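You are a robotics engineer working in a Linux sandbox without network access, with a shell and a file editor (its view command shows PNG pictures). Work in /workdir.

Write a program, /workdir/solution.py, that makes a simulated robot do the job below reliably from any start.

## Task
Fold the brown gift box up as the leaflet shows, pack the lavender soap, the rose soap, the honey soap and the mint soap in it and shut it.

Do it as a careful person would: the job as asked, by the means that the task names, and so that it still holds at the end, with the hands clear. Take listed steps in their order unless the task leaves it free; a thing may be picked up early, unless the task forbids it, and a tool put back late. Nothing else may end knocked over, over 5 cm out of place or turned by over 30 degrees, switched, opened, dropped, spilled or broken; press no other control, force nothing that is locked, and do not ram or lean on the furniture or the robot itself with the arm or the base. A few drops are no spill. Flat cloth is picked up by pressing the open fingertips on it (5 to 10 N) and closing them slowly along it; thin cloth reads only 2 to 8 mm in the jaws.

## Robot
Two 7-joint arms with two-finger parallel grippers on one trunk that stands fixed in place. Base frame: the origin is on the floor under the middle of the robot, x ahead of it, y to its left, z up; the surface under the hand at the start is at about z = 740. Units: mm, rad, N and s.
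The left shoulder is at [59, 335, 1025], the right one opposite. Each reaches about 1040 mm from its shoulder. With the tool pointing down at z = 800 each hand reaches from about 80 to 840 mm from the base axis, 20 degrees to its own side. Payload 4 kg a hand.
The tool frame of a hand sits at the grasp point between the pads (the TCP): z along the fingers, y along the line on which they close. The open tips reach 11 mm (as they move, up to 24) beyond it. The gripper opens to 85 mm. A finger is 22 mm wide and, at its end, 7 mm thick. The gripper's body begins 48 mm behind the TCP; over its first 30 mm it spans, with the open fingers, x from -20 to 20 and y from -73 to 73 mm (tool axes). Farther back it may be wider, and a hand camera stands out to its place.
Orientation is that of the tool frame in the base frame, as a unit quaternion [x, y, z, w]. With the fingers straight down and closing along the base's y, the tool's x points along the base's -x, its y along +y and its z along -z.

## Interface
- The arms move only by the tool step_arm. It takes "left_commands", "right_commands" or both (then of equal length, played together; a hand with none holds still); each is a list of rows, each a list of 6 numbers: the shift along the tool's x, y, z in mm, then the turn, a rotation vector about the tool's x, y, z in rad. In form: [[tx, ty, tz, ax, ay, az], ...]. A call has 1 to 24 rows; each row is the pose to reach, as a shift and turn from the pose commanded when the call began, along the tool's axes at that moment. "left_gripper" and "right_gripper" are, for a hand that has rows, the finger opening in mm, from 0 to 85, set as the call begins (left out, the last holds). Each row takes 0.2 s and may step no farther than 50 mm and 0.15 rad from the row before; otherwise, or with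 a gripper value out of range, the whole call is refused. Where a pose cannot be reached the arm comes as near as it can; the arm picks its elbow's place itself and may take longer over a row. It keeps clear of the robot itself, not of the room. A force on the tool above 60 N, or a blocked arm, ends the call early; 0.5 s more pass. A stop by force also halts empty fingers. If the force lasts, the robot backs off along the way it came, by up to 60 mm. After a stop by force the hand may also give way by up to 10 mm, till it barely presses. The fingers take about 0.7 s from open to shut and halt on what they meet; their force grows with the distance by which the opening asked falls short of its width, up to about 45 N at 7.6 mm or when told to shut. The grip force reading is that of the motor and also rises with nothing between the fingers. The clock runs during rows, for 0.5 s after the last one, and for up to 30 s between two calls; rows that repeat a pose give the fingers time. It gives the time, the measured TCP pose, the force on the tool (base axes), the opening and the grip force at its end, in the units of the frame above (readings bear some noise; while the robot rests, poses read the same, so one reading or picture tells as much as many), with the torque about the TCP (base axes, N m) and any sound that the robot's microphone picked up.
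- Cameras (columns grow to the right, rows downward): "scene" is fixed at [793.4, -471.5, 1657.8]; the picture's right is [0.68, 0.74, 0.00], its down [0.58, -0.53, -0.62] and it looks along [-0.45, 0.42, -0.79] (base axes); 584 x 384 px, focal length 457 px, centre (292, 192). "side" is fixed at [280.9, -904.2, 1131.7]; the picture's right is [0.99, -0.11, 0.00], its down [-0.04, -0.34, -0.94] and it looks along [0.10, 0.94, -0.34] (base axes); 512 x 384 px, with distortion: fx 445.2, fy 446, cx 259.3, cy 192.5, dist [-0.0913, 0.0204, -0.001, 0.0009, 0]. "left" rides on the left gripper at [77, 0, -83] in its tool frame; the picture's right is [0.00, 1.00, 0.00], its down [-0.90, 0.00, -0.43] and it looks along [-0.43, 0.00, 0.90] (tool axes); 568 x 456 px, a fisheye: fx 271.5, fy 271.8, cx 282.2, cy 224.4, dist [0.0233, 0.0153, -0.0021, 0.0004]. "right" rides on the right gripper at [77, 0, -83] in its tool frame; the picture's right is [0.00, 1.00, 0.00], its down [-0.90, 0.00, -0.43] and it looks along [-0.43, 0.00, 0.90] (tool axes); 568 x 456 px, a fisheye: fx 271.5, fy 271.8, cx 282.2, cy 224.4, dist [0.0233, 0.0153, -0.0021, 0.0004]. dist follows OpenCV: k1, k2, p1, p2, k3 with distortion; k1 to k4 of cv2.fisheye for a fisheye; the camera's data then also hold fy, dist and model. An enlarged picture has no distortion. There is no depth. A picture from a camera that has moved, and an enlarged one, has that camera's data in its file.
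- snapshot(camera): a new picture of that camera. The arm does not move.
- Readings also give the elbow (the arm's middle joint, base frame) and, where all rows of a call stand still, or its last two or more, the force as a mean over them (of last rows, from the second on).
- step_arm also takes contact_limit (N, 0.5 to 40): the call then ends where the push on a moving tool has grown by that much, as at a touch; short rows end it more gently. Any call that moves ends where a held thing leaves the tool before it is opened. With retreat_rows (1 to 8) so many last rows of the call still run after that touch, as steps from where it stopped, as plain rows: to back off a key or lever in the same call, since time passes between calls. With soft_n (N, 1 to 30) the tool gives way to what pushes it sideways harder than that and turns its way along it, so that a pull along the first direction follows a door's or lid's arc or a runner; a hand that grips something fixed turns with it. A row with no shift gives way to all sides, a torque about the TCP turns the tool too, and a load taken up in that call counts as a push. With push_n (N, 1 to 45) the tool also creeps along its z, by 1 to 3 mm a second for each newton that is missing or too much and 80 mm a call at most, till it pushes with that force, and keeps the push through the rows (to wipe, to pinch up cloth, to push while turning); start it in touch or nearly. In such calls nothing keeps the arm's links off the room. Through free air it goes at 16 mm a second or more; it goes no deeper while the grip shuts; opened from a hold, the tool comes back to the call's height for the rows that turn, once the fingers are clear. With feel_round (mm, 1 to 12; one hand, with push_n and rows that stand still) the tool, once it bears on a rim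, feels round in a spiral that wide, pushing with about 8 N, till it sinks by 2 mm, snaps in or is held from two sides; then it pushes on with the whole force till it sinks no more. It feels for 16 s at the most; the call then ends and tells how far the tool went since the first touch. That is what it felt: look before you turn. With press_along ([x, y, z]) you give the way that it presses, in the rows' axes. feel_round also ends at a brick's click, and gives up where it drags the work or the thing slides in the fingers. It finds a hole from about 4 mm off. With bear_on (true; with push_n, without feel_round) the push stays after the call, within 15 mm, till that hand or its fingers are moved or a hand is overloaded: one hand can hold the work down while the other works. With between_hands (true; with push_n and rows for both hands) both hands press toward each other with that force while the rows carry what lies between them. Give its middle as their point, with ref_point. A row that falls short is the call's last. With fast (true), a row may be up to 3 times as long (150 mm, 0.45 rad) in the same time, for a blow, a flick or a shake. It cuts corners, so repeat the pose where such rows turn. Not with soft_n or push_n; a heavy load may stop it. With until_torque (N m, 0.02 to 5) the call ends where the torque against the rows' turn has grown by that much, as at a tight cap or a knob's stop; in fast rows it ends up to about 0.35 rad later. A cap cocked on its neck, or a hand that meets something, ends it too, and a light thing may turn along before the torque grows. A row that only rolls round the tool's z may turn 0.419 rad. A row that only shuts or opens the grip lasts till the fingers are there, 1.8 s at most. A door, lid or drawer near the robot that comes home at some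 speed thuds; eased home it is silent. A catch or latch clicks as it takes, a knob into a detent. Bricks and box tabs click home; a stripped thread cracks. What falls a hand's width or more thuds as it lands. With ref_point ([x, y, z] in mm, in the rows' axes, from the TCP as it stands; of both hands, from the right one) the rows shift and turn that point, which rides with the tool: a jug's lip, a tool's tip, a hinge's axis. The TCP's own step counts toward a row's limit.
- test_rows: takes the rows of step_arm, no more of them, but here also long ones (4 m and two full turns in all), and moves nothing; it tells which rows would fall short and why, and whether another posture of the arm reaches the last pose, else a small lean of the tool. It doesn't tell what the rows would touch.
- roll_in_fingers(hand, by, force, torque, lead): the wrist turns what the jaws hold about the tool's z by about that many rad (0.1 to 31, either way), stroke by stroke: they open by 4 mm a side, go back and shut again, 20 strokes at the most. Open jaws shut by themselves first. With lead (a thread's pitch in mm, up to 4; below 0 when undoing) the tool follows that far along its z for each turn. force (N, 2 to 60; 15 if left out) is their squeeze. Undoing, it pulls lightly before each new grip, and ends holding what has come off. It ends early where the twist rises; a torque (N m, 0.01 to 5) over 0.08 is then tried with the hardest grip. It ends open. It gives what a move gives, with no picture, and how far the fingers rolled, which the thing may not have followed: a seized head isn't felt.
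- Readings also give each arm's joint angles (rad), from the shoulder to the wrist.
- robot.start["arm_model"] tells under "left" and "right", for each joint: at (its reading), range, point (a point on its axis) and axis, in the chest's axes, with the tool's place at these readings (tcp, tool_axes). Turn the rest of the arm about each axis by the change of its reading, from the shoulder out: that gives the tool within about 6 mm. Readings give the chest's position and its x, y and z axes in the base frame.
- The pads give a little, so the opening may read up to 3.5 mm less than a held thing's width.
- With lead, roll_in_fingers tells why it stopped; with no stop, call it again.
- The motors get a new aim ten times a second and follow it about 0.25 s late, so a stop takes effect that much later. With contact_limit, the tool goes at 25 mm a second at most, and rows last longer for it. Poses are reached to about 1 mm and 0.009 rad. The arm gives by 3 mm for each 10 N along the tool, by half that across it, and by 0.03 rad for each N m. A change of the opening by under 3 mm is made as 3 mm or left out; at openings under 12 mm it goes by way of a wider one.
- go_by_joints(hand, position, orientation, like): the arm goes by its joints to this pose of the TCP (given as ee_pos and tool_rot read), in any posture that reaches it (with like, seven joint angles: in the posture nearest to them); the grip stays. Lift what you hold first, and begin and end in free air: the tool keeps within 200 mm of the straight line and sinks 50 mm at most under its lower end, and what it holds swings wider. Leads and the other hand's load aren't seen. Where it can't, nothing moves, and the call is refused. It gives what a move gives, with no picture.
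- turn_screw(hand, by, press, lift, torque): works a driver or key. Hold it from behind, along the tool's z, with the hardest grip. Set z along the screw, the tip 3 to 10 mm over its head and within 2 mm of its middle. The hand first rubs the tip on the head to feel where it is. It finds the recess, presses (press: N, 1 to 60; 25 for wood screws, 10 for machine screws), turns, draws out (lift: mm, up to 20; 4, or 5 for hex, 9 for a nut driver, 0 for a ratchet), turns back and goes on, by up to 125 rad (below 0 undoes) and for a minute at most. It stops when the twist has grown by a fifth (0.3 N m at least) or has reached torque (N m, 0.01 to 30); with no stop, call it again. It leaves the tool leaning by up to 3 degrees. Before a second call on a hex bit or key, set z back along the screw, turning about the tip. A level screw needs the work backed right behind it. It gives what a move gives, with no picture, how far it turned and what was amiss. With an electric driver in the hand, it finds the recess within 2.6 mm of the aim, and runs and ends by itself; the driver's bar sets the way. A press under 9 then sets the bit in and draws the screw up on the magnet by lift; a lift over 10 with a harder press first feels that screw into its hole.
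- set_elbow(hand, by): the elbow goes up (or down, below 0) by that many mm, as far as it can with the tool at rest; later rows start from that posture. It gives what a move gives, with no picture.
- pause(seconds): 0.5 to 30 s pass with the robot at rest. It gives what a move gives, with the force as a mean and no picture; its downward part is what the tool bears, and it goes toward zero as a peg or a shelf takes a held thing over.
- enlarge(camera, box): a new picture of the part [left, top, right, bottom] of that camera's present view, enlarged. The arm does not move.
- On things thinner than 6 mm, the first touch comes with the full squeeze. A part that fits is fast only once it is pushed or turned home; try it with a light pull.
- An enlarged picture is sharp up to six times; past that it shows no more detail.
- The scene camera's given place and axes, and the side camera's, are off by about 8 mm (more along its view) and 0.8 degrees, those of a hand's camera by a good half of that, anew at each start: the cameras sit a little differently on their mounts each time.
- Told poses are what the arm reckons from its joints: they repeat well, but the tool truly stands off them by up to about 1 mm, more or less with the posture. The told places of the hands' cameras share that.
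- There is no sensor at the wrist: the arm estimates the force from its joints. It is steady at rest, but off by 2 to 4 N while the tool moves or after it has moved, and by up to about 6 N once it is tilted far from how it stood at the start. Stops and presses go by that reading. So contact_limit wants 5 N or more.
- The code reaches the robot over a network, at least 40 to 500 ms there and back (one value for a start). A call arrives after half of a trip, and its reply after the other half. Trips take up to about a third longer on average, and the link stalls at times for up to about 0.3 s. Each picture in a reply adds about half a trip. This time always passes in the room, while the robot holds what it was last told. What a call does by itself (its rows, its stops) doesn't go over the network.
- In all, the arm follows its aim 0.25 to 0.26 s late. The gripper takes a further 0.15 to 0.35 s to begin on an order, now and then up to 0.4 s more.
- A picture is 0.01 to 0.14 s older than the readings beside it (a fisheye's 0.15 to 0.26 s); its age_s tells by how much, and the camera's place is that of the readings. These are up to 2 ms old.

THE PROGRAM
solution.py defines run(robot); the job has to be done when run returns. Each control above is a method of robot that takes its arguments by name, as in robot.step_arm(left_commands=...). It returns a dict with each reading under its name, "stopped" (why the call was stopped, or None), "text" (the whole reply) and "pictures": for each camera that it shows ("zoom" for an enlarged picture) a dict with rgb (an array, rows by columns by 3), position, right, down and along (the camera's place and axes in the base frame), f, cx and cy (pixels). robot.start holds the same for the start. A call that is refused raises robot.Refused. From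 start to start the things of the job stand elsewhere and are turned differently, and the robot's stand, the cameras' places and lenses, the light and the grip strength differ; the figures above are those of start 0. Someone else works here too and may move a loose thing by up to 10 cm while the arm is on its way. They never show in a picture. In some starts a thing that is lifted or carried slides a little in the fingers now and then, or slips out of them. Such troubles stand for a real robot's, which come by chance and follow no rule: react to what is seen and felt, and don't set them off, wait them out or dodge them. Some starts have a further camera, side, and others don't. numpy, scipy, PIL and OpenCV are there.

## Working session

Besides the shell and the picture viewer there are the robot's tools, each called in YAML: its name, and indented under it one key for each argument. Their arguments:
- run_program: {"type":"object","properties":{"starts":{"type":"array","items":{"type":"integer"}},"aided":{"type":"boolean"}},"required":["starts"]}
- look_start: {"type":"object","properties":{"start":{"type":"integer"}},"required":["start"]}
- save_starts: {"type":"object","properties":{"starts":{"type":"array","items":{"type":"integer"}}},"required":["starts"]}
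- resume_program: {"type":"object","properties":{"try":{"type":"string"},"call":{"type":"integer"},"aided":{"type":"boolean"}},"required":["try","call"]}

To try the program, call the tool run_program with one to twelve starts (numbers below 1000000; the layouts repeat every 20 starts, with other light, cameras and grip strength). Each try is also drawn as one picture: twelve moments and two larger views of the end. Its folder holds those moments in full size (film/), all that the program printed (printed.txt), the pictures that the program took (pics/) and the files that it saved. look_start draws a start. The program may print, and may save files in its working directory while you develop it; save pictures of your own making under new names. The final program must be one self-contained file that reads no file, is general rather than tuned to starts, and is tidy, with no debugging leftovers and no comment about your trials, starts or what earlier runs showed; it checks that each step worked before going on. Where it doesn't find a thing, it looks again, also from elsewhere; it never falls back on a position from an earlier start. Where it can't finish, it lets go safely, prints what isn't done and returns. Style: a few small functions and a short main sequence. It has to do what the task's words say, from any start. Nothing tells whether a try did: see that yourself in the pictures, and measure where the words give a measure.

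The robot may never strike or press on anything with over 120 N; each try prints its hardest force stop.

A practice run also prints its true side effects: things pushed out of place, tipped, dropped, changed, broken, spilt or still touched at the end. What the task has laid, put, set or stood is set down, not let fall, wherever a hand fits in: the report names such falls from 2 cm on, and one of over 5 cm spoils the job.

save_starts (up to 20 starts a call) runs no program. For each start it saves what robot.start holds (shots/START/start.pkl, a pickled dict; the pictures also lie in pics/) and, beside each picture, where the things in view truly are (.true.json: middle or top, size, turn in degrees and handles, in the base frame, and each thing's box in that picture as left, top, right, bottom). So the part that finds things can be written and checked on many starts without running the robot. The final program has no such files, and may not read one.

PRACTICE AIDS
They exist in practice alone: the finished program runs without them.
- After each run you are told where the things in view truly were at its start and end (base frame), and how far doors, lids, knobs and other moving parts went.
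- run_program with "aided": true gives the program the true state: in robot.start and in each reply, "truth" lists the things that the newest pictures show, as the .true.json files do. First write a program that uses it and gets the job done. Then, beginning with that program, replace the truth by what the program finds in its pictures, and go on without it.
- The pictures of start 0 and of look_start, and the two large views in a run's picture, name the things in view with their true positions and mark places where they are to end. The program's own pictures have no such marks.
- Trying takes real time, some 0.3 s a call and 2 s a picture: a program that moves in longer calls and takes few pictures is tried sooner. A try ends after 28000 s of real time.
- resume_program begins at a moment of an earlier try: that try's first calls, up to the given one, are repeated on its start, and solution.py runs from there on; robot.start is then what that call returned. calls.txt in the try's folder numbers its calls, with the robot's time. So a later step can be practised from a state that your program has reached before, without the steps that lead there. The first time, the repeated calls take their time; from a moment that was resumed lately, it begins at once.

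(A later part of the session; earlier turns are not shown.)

```bash
cd /workdir && ls -la . dev runs | head -100 && cat dev/core.py
```

```text
.:
total 52
drwxr-xr-x  7 agent agent  4096 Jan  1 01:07 .
drwxr-xr-x 22 root  root   4096 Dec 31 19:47 ..
drwxr-xr-x  2 agent agent  4096 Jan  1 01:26 dev
drwxr-xr-x  2 agent agent  4096 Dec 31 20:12 pics
drwxr-xr-x 31 agent agent  4096 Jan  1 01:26 runs
drwxr-xr-x 22 agent agent  4096 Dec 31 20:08 shots
-rw-r--r--  1 agent agent 20220 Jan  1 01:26 solution.py
drwxr-xr-x  3 agent agent  4096 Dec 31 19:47 start0

dev:
total 1464
drwxr-xr-x 2 agent agent   4096 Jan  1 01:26 .
drwxr-xr-x 7 agent agent   4096 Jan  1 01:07 ..
-rw-r--r-- 1 agent agent   5715 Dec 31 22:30 core.py
-rw-r--r-- 1 agent agent    743 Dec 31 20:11 e1.py
-rw-r--r-- 1 agent agent   1697 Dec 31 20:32 e2.py
-rw-r--r-- 1 agent agent   1152 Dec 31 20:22 e3.py
-rw-r--r-- 1 agent agent   1139 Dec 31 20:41 e4.py
-rw-r--r-- 1 agent agent    975 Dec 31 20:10 geom.py
-rw-r--r-- 1 agent agent   1044 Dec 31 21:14 layouts.py
-rw-r--r-- 1 agent agent   3497 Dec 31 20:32 lib.py
-rw-r--r-- 1 agent agent    482 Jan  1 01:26 r1.py
-rw-r--r-- 1 agent agent    997 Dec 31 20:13 rect.py
-rw-r--r-- 1 agent agent 464327 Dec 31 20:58 s1.pkl
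-rw-r--r-- 1 agent agent 448754 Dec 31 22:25 s2.pkl
-rw-r--r-- 1 agent agent 461710 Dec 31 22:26 s3.pkl
-rw-r--r-- 1 agent agent  15151 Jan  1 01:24 sim.py
-rw-r--r-- 1 agent agent  14023 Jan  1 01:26 steps.py
-rw-r--r-- 1 agent agent    534 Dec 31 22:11 t1.py
-rw-r--r-- 1 agent agent    440 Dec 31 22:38 t2.py
-rw-r--r-- 1 agent agent    957 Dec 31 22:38 t3.py
-rw-r--r-- 1 agent agent    441 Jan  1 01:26 t4.py
-rw-r--r-- 1 agent agent   1145 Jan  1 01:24 t5.py
-rw-r--r-- 1 agent agent    873 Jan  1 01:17 t6.py
-rw-r--r-- 1 agent agent    405 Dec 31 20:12 tile.py
-rw-r--r-- 1 agent agent    840 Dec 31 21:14 tops.py

runs:
total 124
drwxr-xr-x 31 agent agent 4096 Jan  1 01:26 .
drwxr-xr-x  7 agent agent 4096 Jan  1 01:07 ..
drwxr-xr-x  4 agent agent 4096 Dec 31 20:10 002_start17
drwxr-xr-x  4 agent agent 4096 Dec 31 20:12 003_start0
drwxr-xr-x  4 agent agent 4096 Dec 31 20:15 004_start0
drwxr-xr-x  4 agent agent 4096 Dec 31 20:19 005_start0
drwxr-xr-x  4 agent agent 4096 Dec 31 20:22 006_start0
drwxr-xr-x  4 agent agent 4096 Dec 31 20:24 007_start0
drwxr-xr-x  4 agent agent 4096 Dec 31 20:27 008_start0
drwxr-xr-x  4 agent agent 4096 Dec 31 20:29 009_start0
drwxr-xr-x  4 agent agent 4096 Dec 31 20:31 010_start0
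drwxr-xr-x  4 agent agent 4096 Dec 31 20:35 011_start0
drwxr-xr-x  4 agent agent 4096 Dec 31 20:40 012_start0
drwxr-xr-x  4 agent agent 4096 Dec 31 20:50 013_start0
drwxr-xr-x  4 agent agent 4096 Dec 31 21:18 014_start0
drwxr-xr-x  4 agent agent 4096 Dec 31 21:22 015_start0
drwxr-xr-x  3 agent agent 4096 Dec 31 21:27 016_start0
drwxr-xr-x  3 agent agent 4096 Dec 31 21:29 017_start0
drwxr-xr-x  3 agent agent 4096 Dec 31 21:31 018_start0
drwxr-xr-x  3 agent agent 4096 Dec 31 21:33 019_start0
drwxr-xr-x  3 agent agent 4096 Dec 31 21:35 020_start0
drwxr-xr-x  3 agent agent 4096 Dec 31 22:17 021_start0
drwxr-xr-x  3 agent agent 4096 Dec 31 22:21 022_start0
drwxr-xr-x  3 agent agent 4096 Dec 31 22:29 023_start0
drwxr-xr-x  4 agent agent 4096 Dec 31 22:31 024_start0
drwxr-xr-x  4 agent agent 4096 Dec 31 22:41 025_start0
drwxr-xr-x  4 agent agent 4096 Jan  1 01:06 026_start0
drwxr-xr-x  4 agent agent 4096 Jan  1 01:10 027_start0
drwxr-xr-x  4 agent agent 4096 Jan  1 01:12 028_start0
drwxr-xr-x  4 agent agent 4096 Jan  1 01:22 029_start0
drwxr-xr-x  4 agent agent 4096 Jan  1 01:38 030_start0
import re
import numpy as np
from scipy.spatial.transform import Rotation as Rot
np.set_printoptions(precision=1, suppress=True, linewidth=200)
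UP=np.array([0.,0,1]); DOWN=Rot.from_quat([0,1,0,0]); SPIN={'left':1,'right':-1}
def V(*a): return np.array(a,float)
def cs(a): return np.cos(np.radians(a)),np.sin(np.radians(a))
def tipz(g): return -33+np.sqrt(57.5**2-(g/2-5.5)**2)
def attitude(hand,turn,tilt): return Rot.from_rotvec(tilt)*Rot.from_euler('z',SPIN[hand]*turn,degrees=True)*DOWN
def split(hand,R):
    z=R.apply(UP); ax=np.cross(-UP,z); n=np.linalg.norm(ax)
    tilt=ax/n*np.arctan2(n,-z[2]) if n>1e-9 else np.zeros(3)
    x=(Rot.from_rotvec(-tilt)*R).apply([1,0,0])
    return (SPIN[hand]*np.degrees(np.arctan2(-x[1],-x[0]))+40)%360-40,tilt
class Arms:
    def __init__(s,robot):
        s.r=robot; s.truth={}; s.take(robot.start); s.cmd={h:s.pose(h) for h in SPIN}; s.heard=''
    def take(s,rep):
        if 'left_ee_pos' in rep: s.last=rep
        for t in rep.get('truth') or []: s.truth[t['name'].replace('brown gift box ','')]=t
        return rep
    def pose(s,h): return np.array(s.last[h+'_ee_pos']),Rot.from_quat(s.last[h+'_tool_rot'])
    def force(s,h): return np.array(s.last[h+'_ft_force'])
    def dense(s,h,way,step):
        out=[]; p0,R0=s.cmd[h]
        for p,R in way:
            (a0,t0),(a1,t1)=split(h,R0),split(h,R)
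            n=int(max(np.linalg.norm(p-p0)/step,(np.radians(abs(a1-a0))+np.linalg.norm(t1-t0))/0.14)-1e-6)+1
            out+=[(p0+(p-p0)*u,attitude(h,a0+(a1-a0)*u,t0+(t1-t0)*u)) for u in np.arange(1,n+1)/n]
            p0,R0=p,R
        return out
    def move(s,ways,step=40,grip={}):
        ways={h:s.dense(h,w,step) for h,w in ways.items()}; n=max(map(len,ways.values()))
        for w in ways.values(): w+=[w[-1]]*(n-len(w))
        i=0
        while i<n:
            a={h+'_gripper':float(g) for h,g in grip.items() if i==0}; j=min(n,i+24)
            for h,w in ways.items():
                p0,R0=s.cmd[h]; a[h+'_commands']=[np.r_[R0.inv().apply(p-p0),(R0.inv()*R).as_rotvec()].tolist() for p,R in w[i:j]]
            rep=s.take(s.r.step_arm(**a))
            extra=[l for l in rep['text'].split('\n') if l and not l.startswith(('time','left_','right_','chest','left joints','right joints'))]
            if extra: print('   NOTE',extra,rep['stopped'])
            if rep['stopped']:
                idle={h:[s.cmd[h]] for h in SPIN if h not in ways}; s.cmd={h:s.pose(h) for h in SPIN}
                if 'left the tool' not in rep['text']: return False
                j=i+int(re.search(r'row (\d+)',rep['text'])[1])-1
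                if idle: s.move(idle,8)
                return s.move({h:w[j:] for h,w in ways.items()},step)
            for h,w in ways.items(): s.cmd[h]=s.pose(h) if 'short' in ' '.join(extra) else w[j-1]
            i=j
        return True
    def go(s,h,*way,step=40,grip=None): s.move({h:list(way)},step,{} if grip is None else {h:grip})
    def pause(s,t): s.take(s.r.pause(seconds=t))
class Box:
    def __init__(s,x,y,yaw):
        c,n=cs(yaw); ey=V(-n,c,0); ex=V(c,n,0); s.flip=ex[0]>0
        s.o=V(x,y,740); s.B=np.column_stack([-ex if s.flip else ex,ey,UP]); s.skew=np.degrees(np.arctan2(-s.B[1,0],-s.B[0,0]))
        s.front,s.back=('right','left') if s.flip else ('left','right')
    def at(s,p): return s.o+s.B@np.asarray(p,float)
    def local(s,p): return s.B.T@(p-s.o)
    def pose(s,h,p,turn=270,lean=(0,0),gap=0,pad=None,corner=None):
        R=attitude(h,turn+SPIN[h]*s.skew,V(0,0,0)); tilt=np.cross(UP,s.B@np.radians([*lean,0]))
        for axis in R.apply([[0,1,0],[1,0,0]]): R=Rot.from_rotvec(axis*(tilt@axis))*R
        side=0 if pad is None else np.sign(R.apply([0,1,0])@(s.B@[*pad,0]))
        edge=0 if corner is None else np.sign(R.apply([1,0,0])@(s.B@[*corner,0]))
        return s.at(p)-R.apply([11*edge,side*gap/2,tipz(gap)]),R
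def true_box(a): t=a.truth['brown gift box']; return Box(*t['centre'][:2],t['yaw'])
SHORT={'right side':'Rs','left side':'Ls','right front ear':'Rfe','left front ear':'Lfe','right back ear':'Rbe','left back ear':'Lbe','front wall':'fw','wall top':'top','inner wall':'in','back wall':'bw','lid':'lid','right lid wing':'Rw','left lid wing':'Lw','lid flap':'flap'}
KEYS=None
def show(a,tag,keys=None,**kw):
    keys=keys or KEYS
    t=a.truth['brown gift box']; seen={x['name'].replace('brown gift box ','') for x in a.last.get('truth',[])}
    print(f"{a.last['time']:.0f}s",tag,' '.join(f"{v}={a.truth[k]['now']:.0f}{'' if k in seen else '?'}" for k,v in SHORT.items() if k in a.truth and (abs(a.truth[k]['now'])>2 if keys is None else v in keys.split())),
          '|',*np.round(t['centre'][:2]),t['yaw'],'tilt %s'%t['tilt'] if t['tilt']>1 else '','F',*[np.round(true_box(a).B.T@a.force(h)) for h in(true_box(a).front,true_box(a).back)],a.r.report() if type(a.r).__name__=='Sim' and VERB else '',flush=True)
    if type(a.r).__name__=='Sim' and DRAW: a.r.draw(tag,**kw)
VERB=DRAW=True
def tip(a,b,h,out):
    gap=a.last[h+'_finger_gap']; p,R=a.pose(h); side=np.sign(R.apply([0,1,0])@(b.B@[*out,0])); return b.local(p+R.apply([0,side*gap/2,tipz(gap)]))
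SHOTS=[]
def zoom(a,b,p,cam='side',half=45,name='z.png',cols=3):
    import cv2
    c=a.r.start['pictures'].get(cam) or a.r.snapshot(camera=cam)['pictures'][cam]; a.r.start['pictures'][cam]=c
    d=b.at(p)-c['position']; u,v=c['cx']+c['f']*(d@c['right'])/(d@c['along']),c['cy']+c['f']*(d@c['down'])/(d@c['along'])
    im=a.r.enlarge(camera=cam,box=[int(u-half*1.3),int(v-half),int(u+half*1.3),int(v+half)])['pictures']['zoom']['rgb']
    SHOTS.append(cv2.resize(im,(520,400))); fr=SHOTS+[0*SHOTS[0]]*(-len(SHOTS)%cols)
    cv2.imwrite(name,np.vstack([np.hstack(fr[i:i+cols]) for i in range(0,len(fr),cols)])[...,::-1])
```

```bash
cd /workdir && cat dev/steps.py && cat dev/r1.py
```

```text
def rise(a,h,z=110):
    p,R=a.cmd[h]; return V(p[0],p[1],max(p[2],740+z)),R
def park(a,b,h,y,turn=270,z=130):
    a.go(h,rise(a,h),b.pose(h,(0,y,z),turn))
def hold(a,b,h,xy,lean,press=10,turn=270):
    a.go(h,rise(a,h),b.pose(h,(*xy,90),turn,lean),grip=0); a.go(h,b.pose(h,(*xy,12),turn,lean)); a.go(h,b.pose(h,(*xy,4-press),turn,lean),step=5)
def plane(b,h,hinge,out,turn,gap,pad=1):
    """poses in the upright plane across a crease: u outward from the crease, z up, v along it"""
    out=V(*out); along=np.abs(out[::-1])
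    return lambda u,z,lean=0,v=0,sway=0,gap=gap: b.pose(h,(*(V(*hinge)+u*out+v*along),z),turn,lean*out+sway*along,gap,pad*out)
def pry(a,h,at,L,top=40,bite=17,lean=8,release=True):
    a.go(h,rise(a,h),at(L+9,90,lean),grip=GAP); a.go(h,at(L+9,12,lean))
    a.go(h,at(L+9,-2,lean),step=5); a.go(h,at(L-bite,-2,lean),step=5); show(a,'bite')
    a.go(h,*[at(L*cs(t)[0]-bite,L*cs(t)[1]-1,lean) for t in np.linspace(0,top,5)[1:]],step=4); show(a,'lift')
    if release: a.go(h,at(L+9,L*.45,lean),step=8)
GAP=40
def crease(a,h,at,L,peak,v=0,sway=0,wait=8):
    k=dict(lean=15,v=v,sway=sway); r=L-10
    def arc(t):
        c,n=cs(t)
        return at(L*c,L*n-9,**k) if t<75 else at(r*c+1.5*n,3.5+r*n-1.5*c,**k)
    a.go(h,at(L+12,30,**k),at(L+8,6,**k),step=15)
    a.go(h,*[arc(t) for t in[20,30,45,60,*range(80,peak-5,15),peak]],step=8); show(a,'over')
    a.pause(wait)
    a.go(h,*[arc(t) for t in range(peak-20,95,-20)],at(22,L-7,**k),at(28,100,**k),step=15); show(a,'done')
def sides(a):
    b=true_box(a); park(a,b,b.back,150); hold(a,b,b.front,(0,-12),(0,-26),12)
    for s in(1,-1):
        b=true_box(a); at=plane(b,b.back,(s*76.5,0),(s,0),270,GAP)
        a.go(b.back,rise(a,b.back),at(60,110,10,60))
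        pry(a,b.back,at,51.5)
        b=true_box(a); at=plane(b,b.back,(s*76.5,0),(s,0),270,GAP)
        crease(a,b.back,at,51.5,137,45,15)
        a.go(b.back,at(0,120,0,90))
def ear(a,s,e):
    b=true_box(a); h=b.back if e>0 else b.front
    at=lambda x,y,z,gap: b.pose(h,(s*x,e*y,z),270,(0,e*5),gap,(-s,0))
    a.go(h,rise(a,h),at(118,112,90,0),grip=0)
    a.go(h,at(118,112,18,0),at(95,112,18,0),step=20)
    a.go(h,*[at(60,112,20,70)]*4,grip=70)
    a.go(h,at(47,102,20,70),at(44,88,20,70),at(48,62,20,70),at(52,58,20,70),step=10); show(a,'swept',el=60)
    a.go(h,at(48,62,20,70),at(44,88,20,70),at(47,102,20,70),at(58,118,20,70),step=10); show(a,'ear',el=60)
    a.go(h,at(60,120,100,70))
def ears(a):
    b=true_box(a)
    for s in(-1,1): ear(a,s,1)
    park(a,b,b.front,-170); hold(a,b,b.back,(0,25),(0,20),10)
    for s in(-1,1): ear(a,s,-1)
K=dict(az=0,el=15,at=(0,-60,60),scale=1.3)
def front_roll(a,Y=35,X=0):
    b=true_box(a); h,k=b.front,b.back; at=plane(b,h,(0,-81.6),(0,-1),270,0)
    wall=lambda x,z,lx,ly=28,gap=0: b.pose(k,(x,Y,z),270,(lx,ly),gap)
    a.go(h,rise(a,h),at(130,90,35,X),grip=0); a.go(h,at(127,9,35,X))
    a.go(k,rise(a,k),wall(95,90,14,28,45),grip=45); a.go(k,wall(88,45,14,28,45),wall(82,26,14,28,45),step=20)
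    a.go(k,*[wall(81.5,22,14)]*3,grip=0); show(a,'grip',**K)
    a.go(k,wall(81.5,22+(328-Y)*cs(4.8)[1],14,32.8),step=6); show(a,'tip',**K)
    a.go(h,at(103,8,35,X),step=10); show(a,'under',**K)
    a.go(k,wall(81.5,22,14),wall(83,14,20),step=6); show(a,'down',**K)
    a.go(h,*[at(r*cs(t)[0],r*cs(t)[1],l,X) for t,r,l in((15,101,35),(30,99,35),(50,96,28),(68,94,15))],step=10); show(a,'up',**K)
    a.go(k,wall(76.5,14,0),step=6); show(a,'square',**K)
    for seg in ROLL:
        a.go(h,*[at(u,z,l,X) for u,z,l in seg],step=6); show(a,str(seg[-1]),**K)
    a.go(h,at(-30,20,0,X),at(-30,90,0,X),step=10); show(a,'back',**K)
ROLL=[[(10,92,0),(-12,86,0)],[(-30,75,0),(-36,54,0)],[(-46,36,0)],[(-44,27,0),(-37,19,0)],[(-27,16,-3)],[(-18,16,-5)],[(-10,16,-5)]]
def resync(a):
    a.move({h:[(a.cmd[h][0]+[0,0,60],a.cmd[h][1])] for h in SPIN}); a.cmd={h:a.pose(h) for h in SPIN}
def slide(a,b,goal,press=3):
    spots={b.front:(0,-60),b.back:(0,200)}
    on=lambda c,z: {h:[c.pose(h,(*p,z))] for h,p in spots.items()}
    a.move(on(b,90),grip={h:0 for h in spots}); show(a,'above'); a.move(on(b,10)); a.move(on(b,3-press),step=4); show(a,'press')
    a.move(on(goal,3-press),step=8); show(a,'slid'); a.move(on(goal,90),step=20)

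def front(a):
    b=true_box(a); park(a,b,b.front,-170); front_roll(a)
def flatten(a,h,at,L,v=0,sway=0,peak=170,wait=8):
    k=dict(lean=15,v=v,sway=sway); r=L-10
    def arc(t):
        c,n=cs(t)
        return at(L*c,L*n-9,**k) if t<75 else at(r*c+1.5*n,4+r*n-1.5*c,**k)
    a.go(h,at(L+12,30,**k),at(L+8,6,**k),step=15)
    a.go(h,*[arc(t) for t in[20,30,45,60,*range(80,peak-5,15),peak]],step=8); show(a,'over',**K2)
    a.pause(wait)
    a.go(h,*[arc(t) for t in range(peak-15,90,-15)],at(22,L-7,**k),at(28,100,**k),step=12); show(a,'done',**K2)
K2=dict(az=20,el=25,at=(0,150,60),scale=.9)
def lid_panels(a):
    b=true_box(a); h=b.back
    a.go(h,rise(a,h),b.pose(h,(0,330,130),180)); hold(a,b,b.front,(0,170),(0,-26),12)
    b=true_box(a); pry(a,h,plane(b,h,(0,285.6),(0,1),180,GAP),42.4,bite=11)
    b=true_box(a); flatten(a,h,plane(b,h,(0,285.6),(0,1),180,GAP),42.4)
    for s in(1,-1):
        b=true_box(a); park(a,b,h,300); hold(a,b,b.front,(-s*25,185),(0,-26),12)
        b=true_box(a); at=plane(b,h,(s*72,200),(s,0),270,GAP)
        a.go(h,at(60,110,10,60)); pry(a,h,at,43.5)
        b=true_box(a); at=plane(b,h,(s*72,200),(s,0),270,GAP)
        flatten(a,h,at,43.5,45,18)
    park(a,b,h,300)
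def rim(a,b):
    h=b.front; at=lambda z: b.pose(h,(0,-86,z),270,(0,-30))
    a.go(h,rise(a,h,130),at(110),grip=0); a.go(h,at(62)); a.go(h,at(46),step=5)
K3=dict(az=0,el=10,at=(0,90,100),scale=.8)
def back_wall(a):
    b=true_box(a); h=b.back; rim(a,b)
    def at(t,up,gap):
        c,n=cs(t); return b.pose(h,(70,81.5+150*c-up*n,1.5+150*n+up*c),270,(0,30-t),gap)
    a.go(h,at(0,70,50),grip=50); a.go(h,at(0,16,50),step=20); a.go(h,*[at(0,16,0)]*3,grip=0); show(a,'wing',**K3)
    a.go(h,*[at(t,16,0) for t in range(5,56,10)],step=10); show(a,'raised',**K3)
    a.go(h,at(40,16,0),at(28,16,0),step=10); a.go(h,*[at(28,16,40)]*3,grip=40); a.go(h,at(28,80,40)); show(a,'let go',**K3)
def shut(a):
    b=true_box(a); h=b.back
    at=lambda y,z,lean: b.pose(h,(0,y,z),180,(0,lean),0,(0,-1))
    a.go(h,rise(a,h,220),at(320,200,30),grip=0); a.go(h,at(310,30,35))
    for t,r,l in((10,180,35),(30,180,35),(50,180,30),(70,180,25),(88,180,20)):
        a.go(h,at(81.5+r*cs(t)[0]+6,r*cs(t)[1],l),step=15); show(a,f'wall{t}',**K3)
    for t in(105,120,130,140,150,160,170,176,180,183):
        c,n=cs(t); a.go(h,at(81.5+125*c+4*n,52.5+125*n-4*c,20),step=8); show(a,f'lid{t}',**K3)
    a.pause(3); a.go(h,at(-43,120,20),step=8); show(a,'off',**K3)
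    a.go(b.front,rise(a,b.front),step=10); show(a,'free',**K3)
def across(b,h,hinge,out):
    """poses of the shut fingertips in the upright plane across a crease; u,z give the tip's edge that faces the crease"""
    out=V(*out); along=np.abs(out[::-1])
    def at(u,z,lean=2,v=0,sway=0):
        p,R=b.pose(h,(*(V(*hinge)+u*out+v*along),z),270,lean*out+sway*along)
        axis=R.apply([11,0,0] if out[1] else [0,6.3,0])
        return p+axis*np.sign(axis@(b.B@[*out,0])),R
    return at
def pry2(a,h,at,L,bite,top=42):
    a.go(h,rise(a,h),at(L+9,90),at(L+9,12),grip=0)
    a.go(h,at(L+9,-1),at(L-bite,-1),step=5); show(a,'bite',**K2)
    a.go(h,*[at(L*cs(t)[0]-bite,L*cs(t)[1]-1) for t in np.linspace(0,top,5)[1:]],step=4); show(a,'lift',**K2)
    a.go(h,at(L*cs(top)[0]+3,L*cs(top)[1]-1),at(L+16,L*.5),step=8); show(a,'rel',**K2)
def crease2(a,h,at,L,peak,step,v=0,sway=0):
    k=dict(lean=12,v=v,sway=sway); r=L-10
    def arc(t):
        c,n=cs(t); off=step*np.clip((135-t)/50,0,1)
        return at(L*c+off-2,L*n-10,**k) if t<75 else at(r*c+(1.5+off)*n,2+r*n-1.5*c,**k)
    a.go(h,at(L+16,20,**k),at(L+12,5,**k),step=15)
    a.go(h,*[arc(t) for t in[20,30,45,60,*range(80,peak-5,15),peak]],step=8); show(a,'over',**K2)
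    a.pause(8)
    a.go(h,*[arc(t) for t in range(peak-15,80,-15)],at(30,L-7,**k),at(32,100,**k),step=12); show(a,'done',**K2)
def lid_panels(a):
    b=true_box(a); h=b.back
    park(a,b,h,340); hold(a,b,b.front,(0,190),(0,-26),12)
    b=true_box(a); pry2(a,h,across(b,h,(0,285.6),(0,1)),42.4,11)
    b=true_box(a); crease2(a,h,across(b,h,(0,285.6),(0,1)),42.4,170,0)
    for s in(1,-1):
        b=true_box(a); park(a,b,h,340); hold(a,b,b.front,(-s*25,190),(0,-26),12)
        b=true_box(a); at=across(b,h,(s*72,205),(s,0))
        a.go(h,at(60,110,8,90)); pry2(a,h,at,43.5,16)
        b=true_box(a); at=across(b,h,(s*72,205),(s,0))
        crease2(a,h,at,43.5,170,6,35,18)
    park(a,b,h,340)
def pitched(b,y,deg):
    """the box frame turned about the line across the table at y"""
    import copy
    c=copy.copy(b); R=Rot.from_rotvec(b.B@[np.radians(deg)*np.linalg.det(b.B),0,0]); p=b.at((0,y,0))
    return lambda pose:(p+R.apply(pose[0]-p),R*pose[1])
def grab(a,b,h,y,sway,z=26):
    at=lambda z,gap: b.pose(h,(76.5,y+(z-26)*np.tan(np.radians(sway)),z),270,(0,sway),gap)
    a.go(h,rise(a,h),at(90,40),grip=40); a.go(h,at(z+4,40),step=20); a.go(h,*[at(z,0)]*3,grip=0)
    return at
def back_wall(a):
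    b=true_box(a); h,k=b.back,b.front; at=across(b,h,(0,81.5),(0,1))
    a.go(h,rise(a,h),at(232,90,35),grip=0); a.go(h,at(228,12,35))
    wall=grab(a,b,k,-35,-35); show(a,'grab',**K3)
    a.go(k,pitched(b,-83,4.5)(wall(26,0)),step=5); show(a,'tip',**K3)
    a.go(h,at(192,12,35),step=10); a.go(k,wall(26,0),wall(22,0),step=5); show(a,'under',**K3)
    arc=lambda t,r,l: at(r*cs(t)[0]+1.5*cs(t)[1],1.5+r*cs(t)[1],l)
    for p in((20,188,35),(45,186,35),(70,184,25),(92,182,15)): a.go(h,arc(*p),step=12); show(a,f'wall{p[0]}',**K3)
    a.pause(8)
def shut(a,b):
    h,k=b.back,b.front; at=across(b,h,(0,81.5),(0,1))
    def arc(t,r=130,lean=15): c,n=cs(90+t); return at(r*c+1.5*n,52.5+r*n-1.5*c,lean)
    for t in(15,30,40): a.go(h,arc(t),step=10); show(a,f'lid{t}',**K3)
    p,R=a.cmd[k]; a.go(k,*[(p,R)]*3,grip=30); a.go(k,(p-R.apply([0,0,70]),R),step=20); show(a,'free',**K3)
    for t in(50,60,70,76,82,88,92): a.go(h,arc(t),step=8); show(a,f'lid{t}',**K3)
    a.pause(8); zoom(a,b,(0,0,40),'scene',45)
    a.go(h,arc(85),arc(75),arc(50),step=8); a.pause(1); show(a,'off',**K3); zoom(a,b,(0,0,40),'scene',45)
def back_wall(a):
    b=true_box(a); h=b.back; hold(a,b,b.front,(40,-15),(10,-26),10)
    def at(t,up,gap):
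        c,n=cs(t); return b.pose(h,(-72,81.5+130*c-up*n,1.5+130*n+up*c),270,(0,46-t),gap)
    a.go(h,rise(a,h),at(0,80,50),grip=50); a.go(h,at(0,18,50),step=20); a.go(h,*[at(0,16,0)]*3,grip=0); show(a,'wing',**K3)
    a.go(h,*[at(t,16,0) for t in range(10,91,10)],step=12); show(a,'raised',**K3); a.pause(8)
    a.go(h,*[at(t,16,0) for t in(80,70,60,52)],step=12); a.go(h,*[at(52,16,40)]*3,grip=40); a.go(h,at(52,70,40),step=20); show(a,'let go',**K3)
    a.move({k:[rise(a,k,230)] for k in SPIN})
def shut(a):
    b=true_box(a); h,k=b.back,b.front; at=across(b,h,(0,81.5),(0,1))
    wall=grab(a,b,k,-15,-30); a.go(k,wall(23,0)); show(a,'grab',**K3)
    back=lambda t,l,r=170: at(r*cs(t)[0]+1.5*cs(t)[1],1.5+r*cs(t)[1],l)
    a.go(h,at(175,230,45),back(30,45),grip=0)
    for p in((45,45),(60,40),(75,30),(90,20)): a.go(h,back(*p),step=12); show(a,f'wall{p[0]}',**K3)
    def arc(t,r=119,lean=15): c,n=cs(90+t); return at(r*c+1.5*n,52.5+r*n-1.5*c,lean)
    for t in(15,30,40): a.go(h,arc(t),step=10); show(a,f'lid{t}',**K3)
    p,R=a.cmd[k]; a.go(k,*[(p,R)]*3,grip=30); a.go(k,(p-R.apply([0,0,150]),R),step=20); show(a,'free',**K3)
    for t in(50,60,70,76,82,86,90): a.go(h,arc(t),step=8); show(a,f'lid{t}',**K3)
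    a.pause(8); zoom(a,b,(0,0,40),'scene',45)
    a.go(h,arc(85),arc(75),arc(50),step=8); a.pause(1); show(a,'off',**K3); zoom(a,b,(0,0,40),'scene',45)
def pinch_ear(a,s):
    b=true_box(a); h=b.back
    at=lambda x,y,z,gap: b.pose(h,(s*x,y,z),270,(0,5),gap,(-s,0))
    a.go(h,rise(a,h),at(50,112,90,60),grip=60); a.go(h,at(50,112,20,60),step=20)
    a.go(h,at(47,102,20,60),at(44,88,20,60),at(48,62,20,60),step=10); show(a,'swept',el=60)
    a.go(h,*[at(70,62,18,9)]*6,grip=9); show(a,'pinch',el=60); a.pause(5)
    a.go(h,*[at(60,62,20,40)]*3,at(60,62,90,40),grip=40); show(a,'ear',el=60)
def pack(a):
    for name,xy in(('lavender',(1,1)),('honey',(-1,1)),('rose',(1,-1)),('mint',(-1,-1))):
        b=true_box(a); t=a.truth[name+' soap']; h='left' if t['centre'][1]>0 else 'right'
        turn=(SPIN[h]*t['yaw']-120)%180+120; R=attitude(h,turn,V(0,0,0)); on=lambda z:(V(*t['centre'][:2],740+z+tipz(40)),R)
        a.go(h,rise(a,h,260),on(240),on(40),grip=70); a.go(h,on(9),step=15); a.go(h,*[on(9)]*4,grip=36); print(a.last[h+'_finger_gap'],a.last[h+'_grip_force'])
        at=lambda z: b.pose(h,(28.5*xy[0],3+30*xy[1],z),270,gap=40)
        a.go(h,on(240),at(240),at(30)); a.go(h,at(12.5),step=6); show(a,name); a.go(h,*[at(12.5)]*3,grip=47); a.go(h,at(60),at(240),on(240),step=30)
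        print(b.local(V(*a.truth[name+' soap']['centre'])))
def shut(a):
    b=true_box(a); h,k=b.back,b.front; at=across(b,h,(0,81.5),(0,1))
    wall=grab(a,b,k,-15,-32,30); a.go(k,wall(27,0)); show(a,'grab',**K3)
    back=lambda t,l,r=165: at(r*cs(t)[0]+1.5*cs(t)[1],1.5+r*cs(t)[1],l)
    a.go(h,rise(a,h,230),at(230,230,30),at(230,90,45),back(28,48),grip=0)
    for p in((45,48),(60,40),(75,30),(90,20)): a.go(h,back(*p),step=12); show(a,f'wall{p[0]}',**K3)
    def arc(t,lean=15): r=114+t*.2; c,n=cs(90+t); return at(r*c+1.5*n,52.5+r*n-1.5*c,lean)
    for t in(15,27): a.go(h,arc(t),step=10); show(a,f'lid{t}',**K3)
    p,R=a.cmd[k]; a.go(k,*[(p,R)]*3,grip=30); a.go(k,(p-R.apply([0,0,150]),R),b.pose(k,(76,-200,160)),step=20); show(a,'free',**K3)
    for t in(40,50,60,70,76,82,86,90): a.go(h,arc(t),step=8); show(a,f'lid{t}',**K3)
    a.pause(8); zoom(a,b,(0,0,40),'scene',45)
    a.go(h,arc(85),arc(75),arc(50),step=8); a.pause(1); show(a,'off',**K3); zoom(a,b,(0,0,40),'scene',45)
def grab(a,b,h,y,sway,z=26):
    at=lambda up,gap: b.pose(h,(76.5,y+(up-z)*np.tan(np.radians(sway)),up),270,(0,sway),gap)
    a.go(h,rise(a,h),at(90,30),grip=30); a.go(h,at(z+2,30),step=20); a.go(h,*[at(z,0)]*3,grip=0)
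    return at
def run(robot):
    global KEYS
    a=Arms(robot); resync(a); b=true_box(a); h=b.back
    KEYS='Rw Lw flap Rbe Lbe bw lid'
    hold(a,b,b.front,(-25,190),(0,-26),12); b=true_box(a); at=across(b,h,(72,205),(1,0))
    a.go(h,at(60,110,2,90)); pry2(a,h,at,43.5,16); b=true_box(a); crease2(a,h,across(b,h,(72,205),(1,0)),43.5,170,6,35,5)
    park(a,b,h,300); hold(a,b,b.front,(0,-15),(0,-26),10)
    for s in(1,-1): pinch_ear(a,s)
    park(a,b,h,260)
    back_wall(a); pack(a); shut(a)
```

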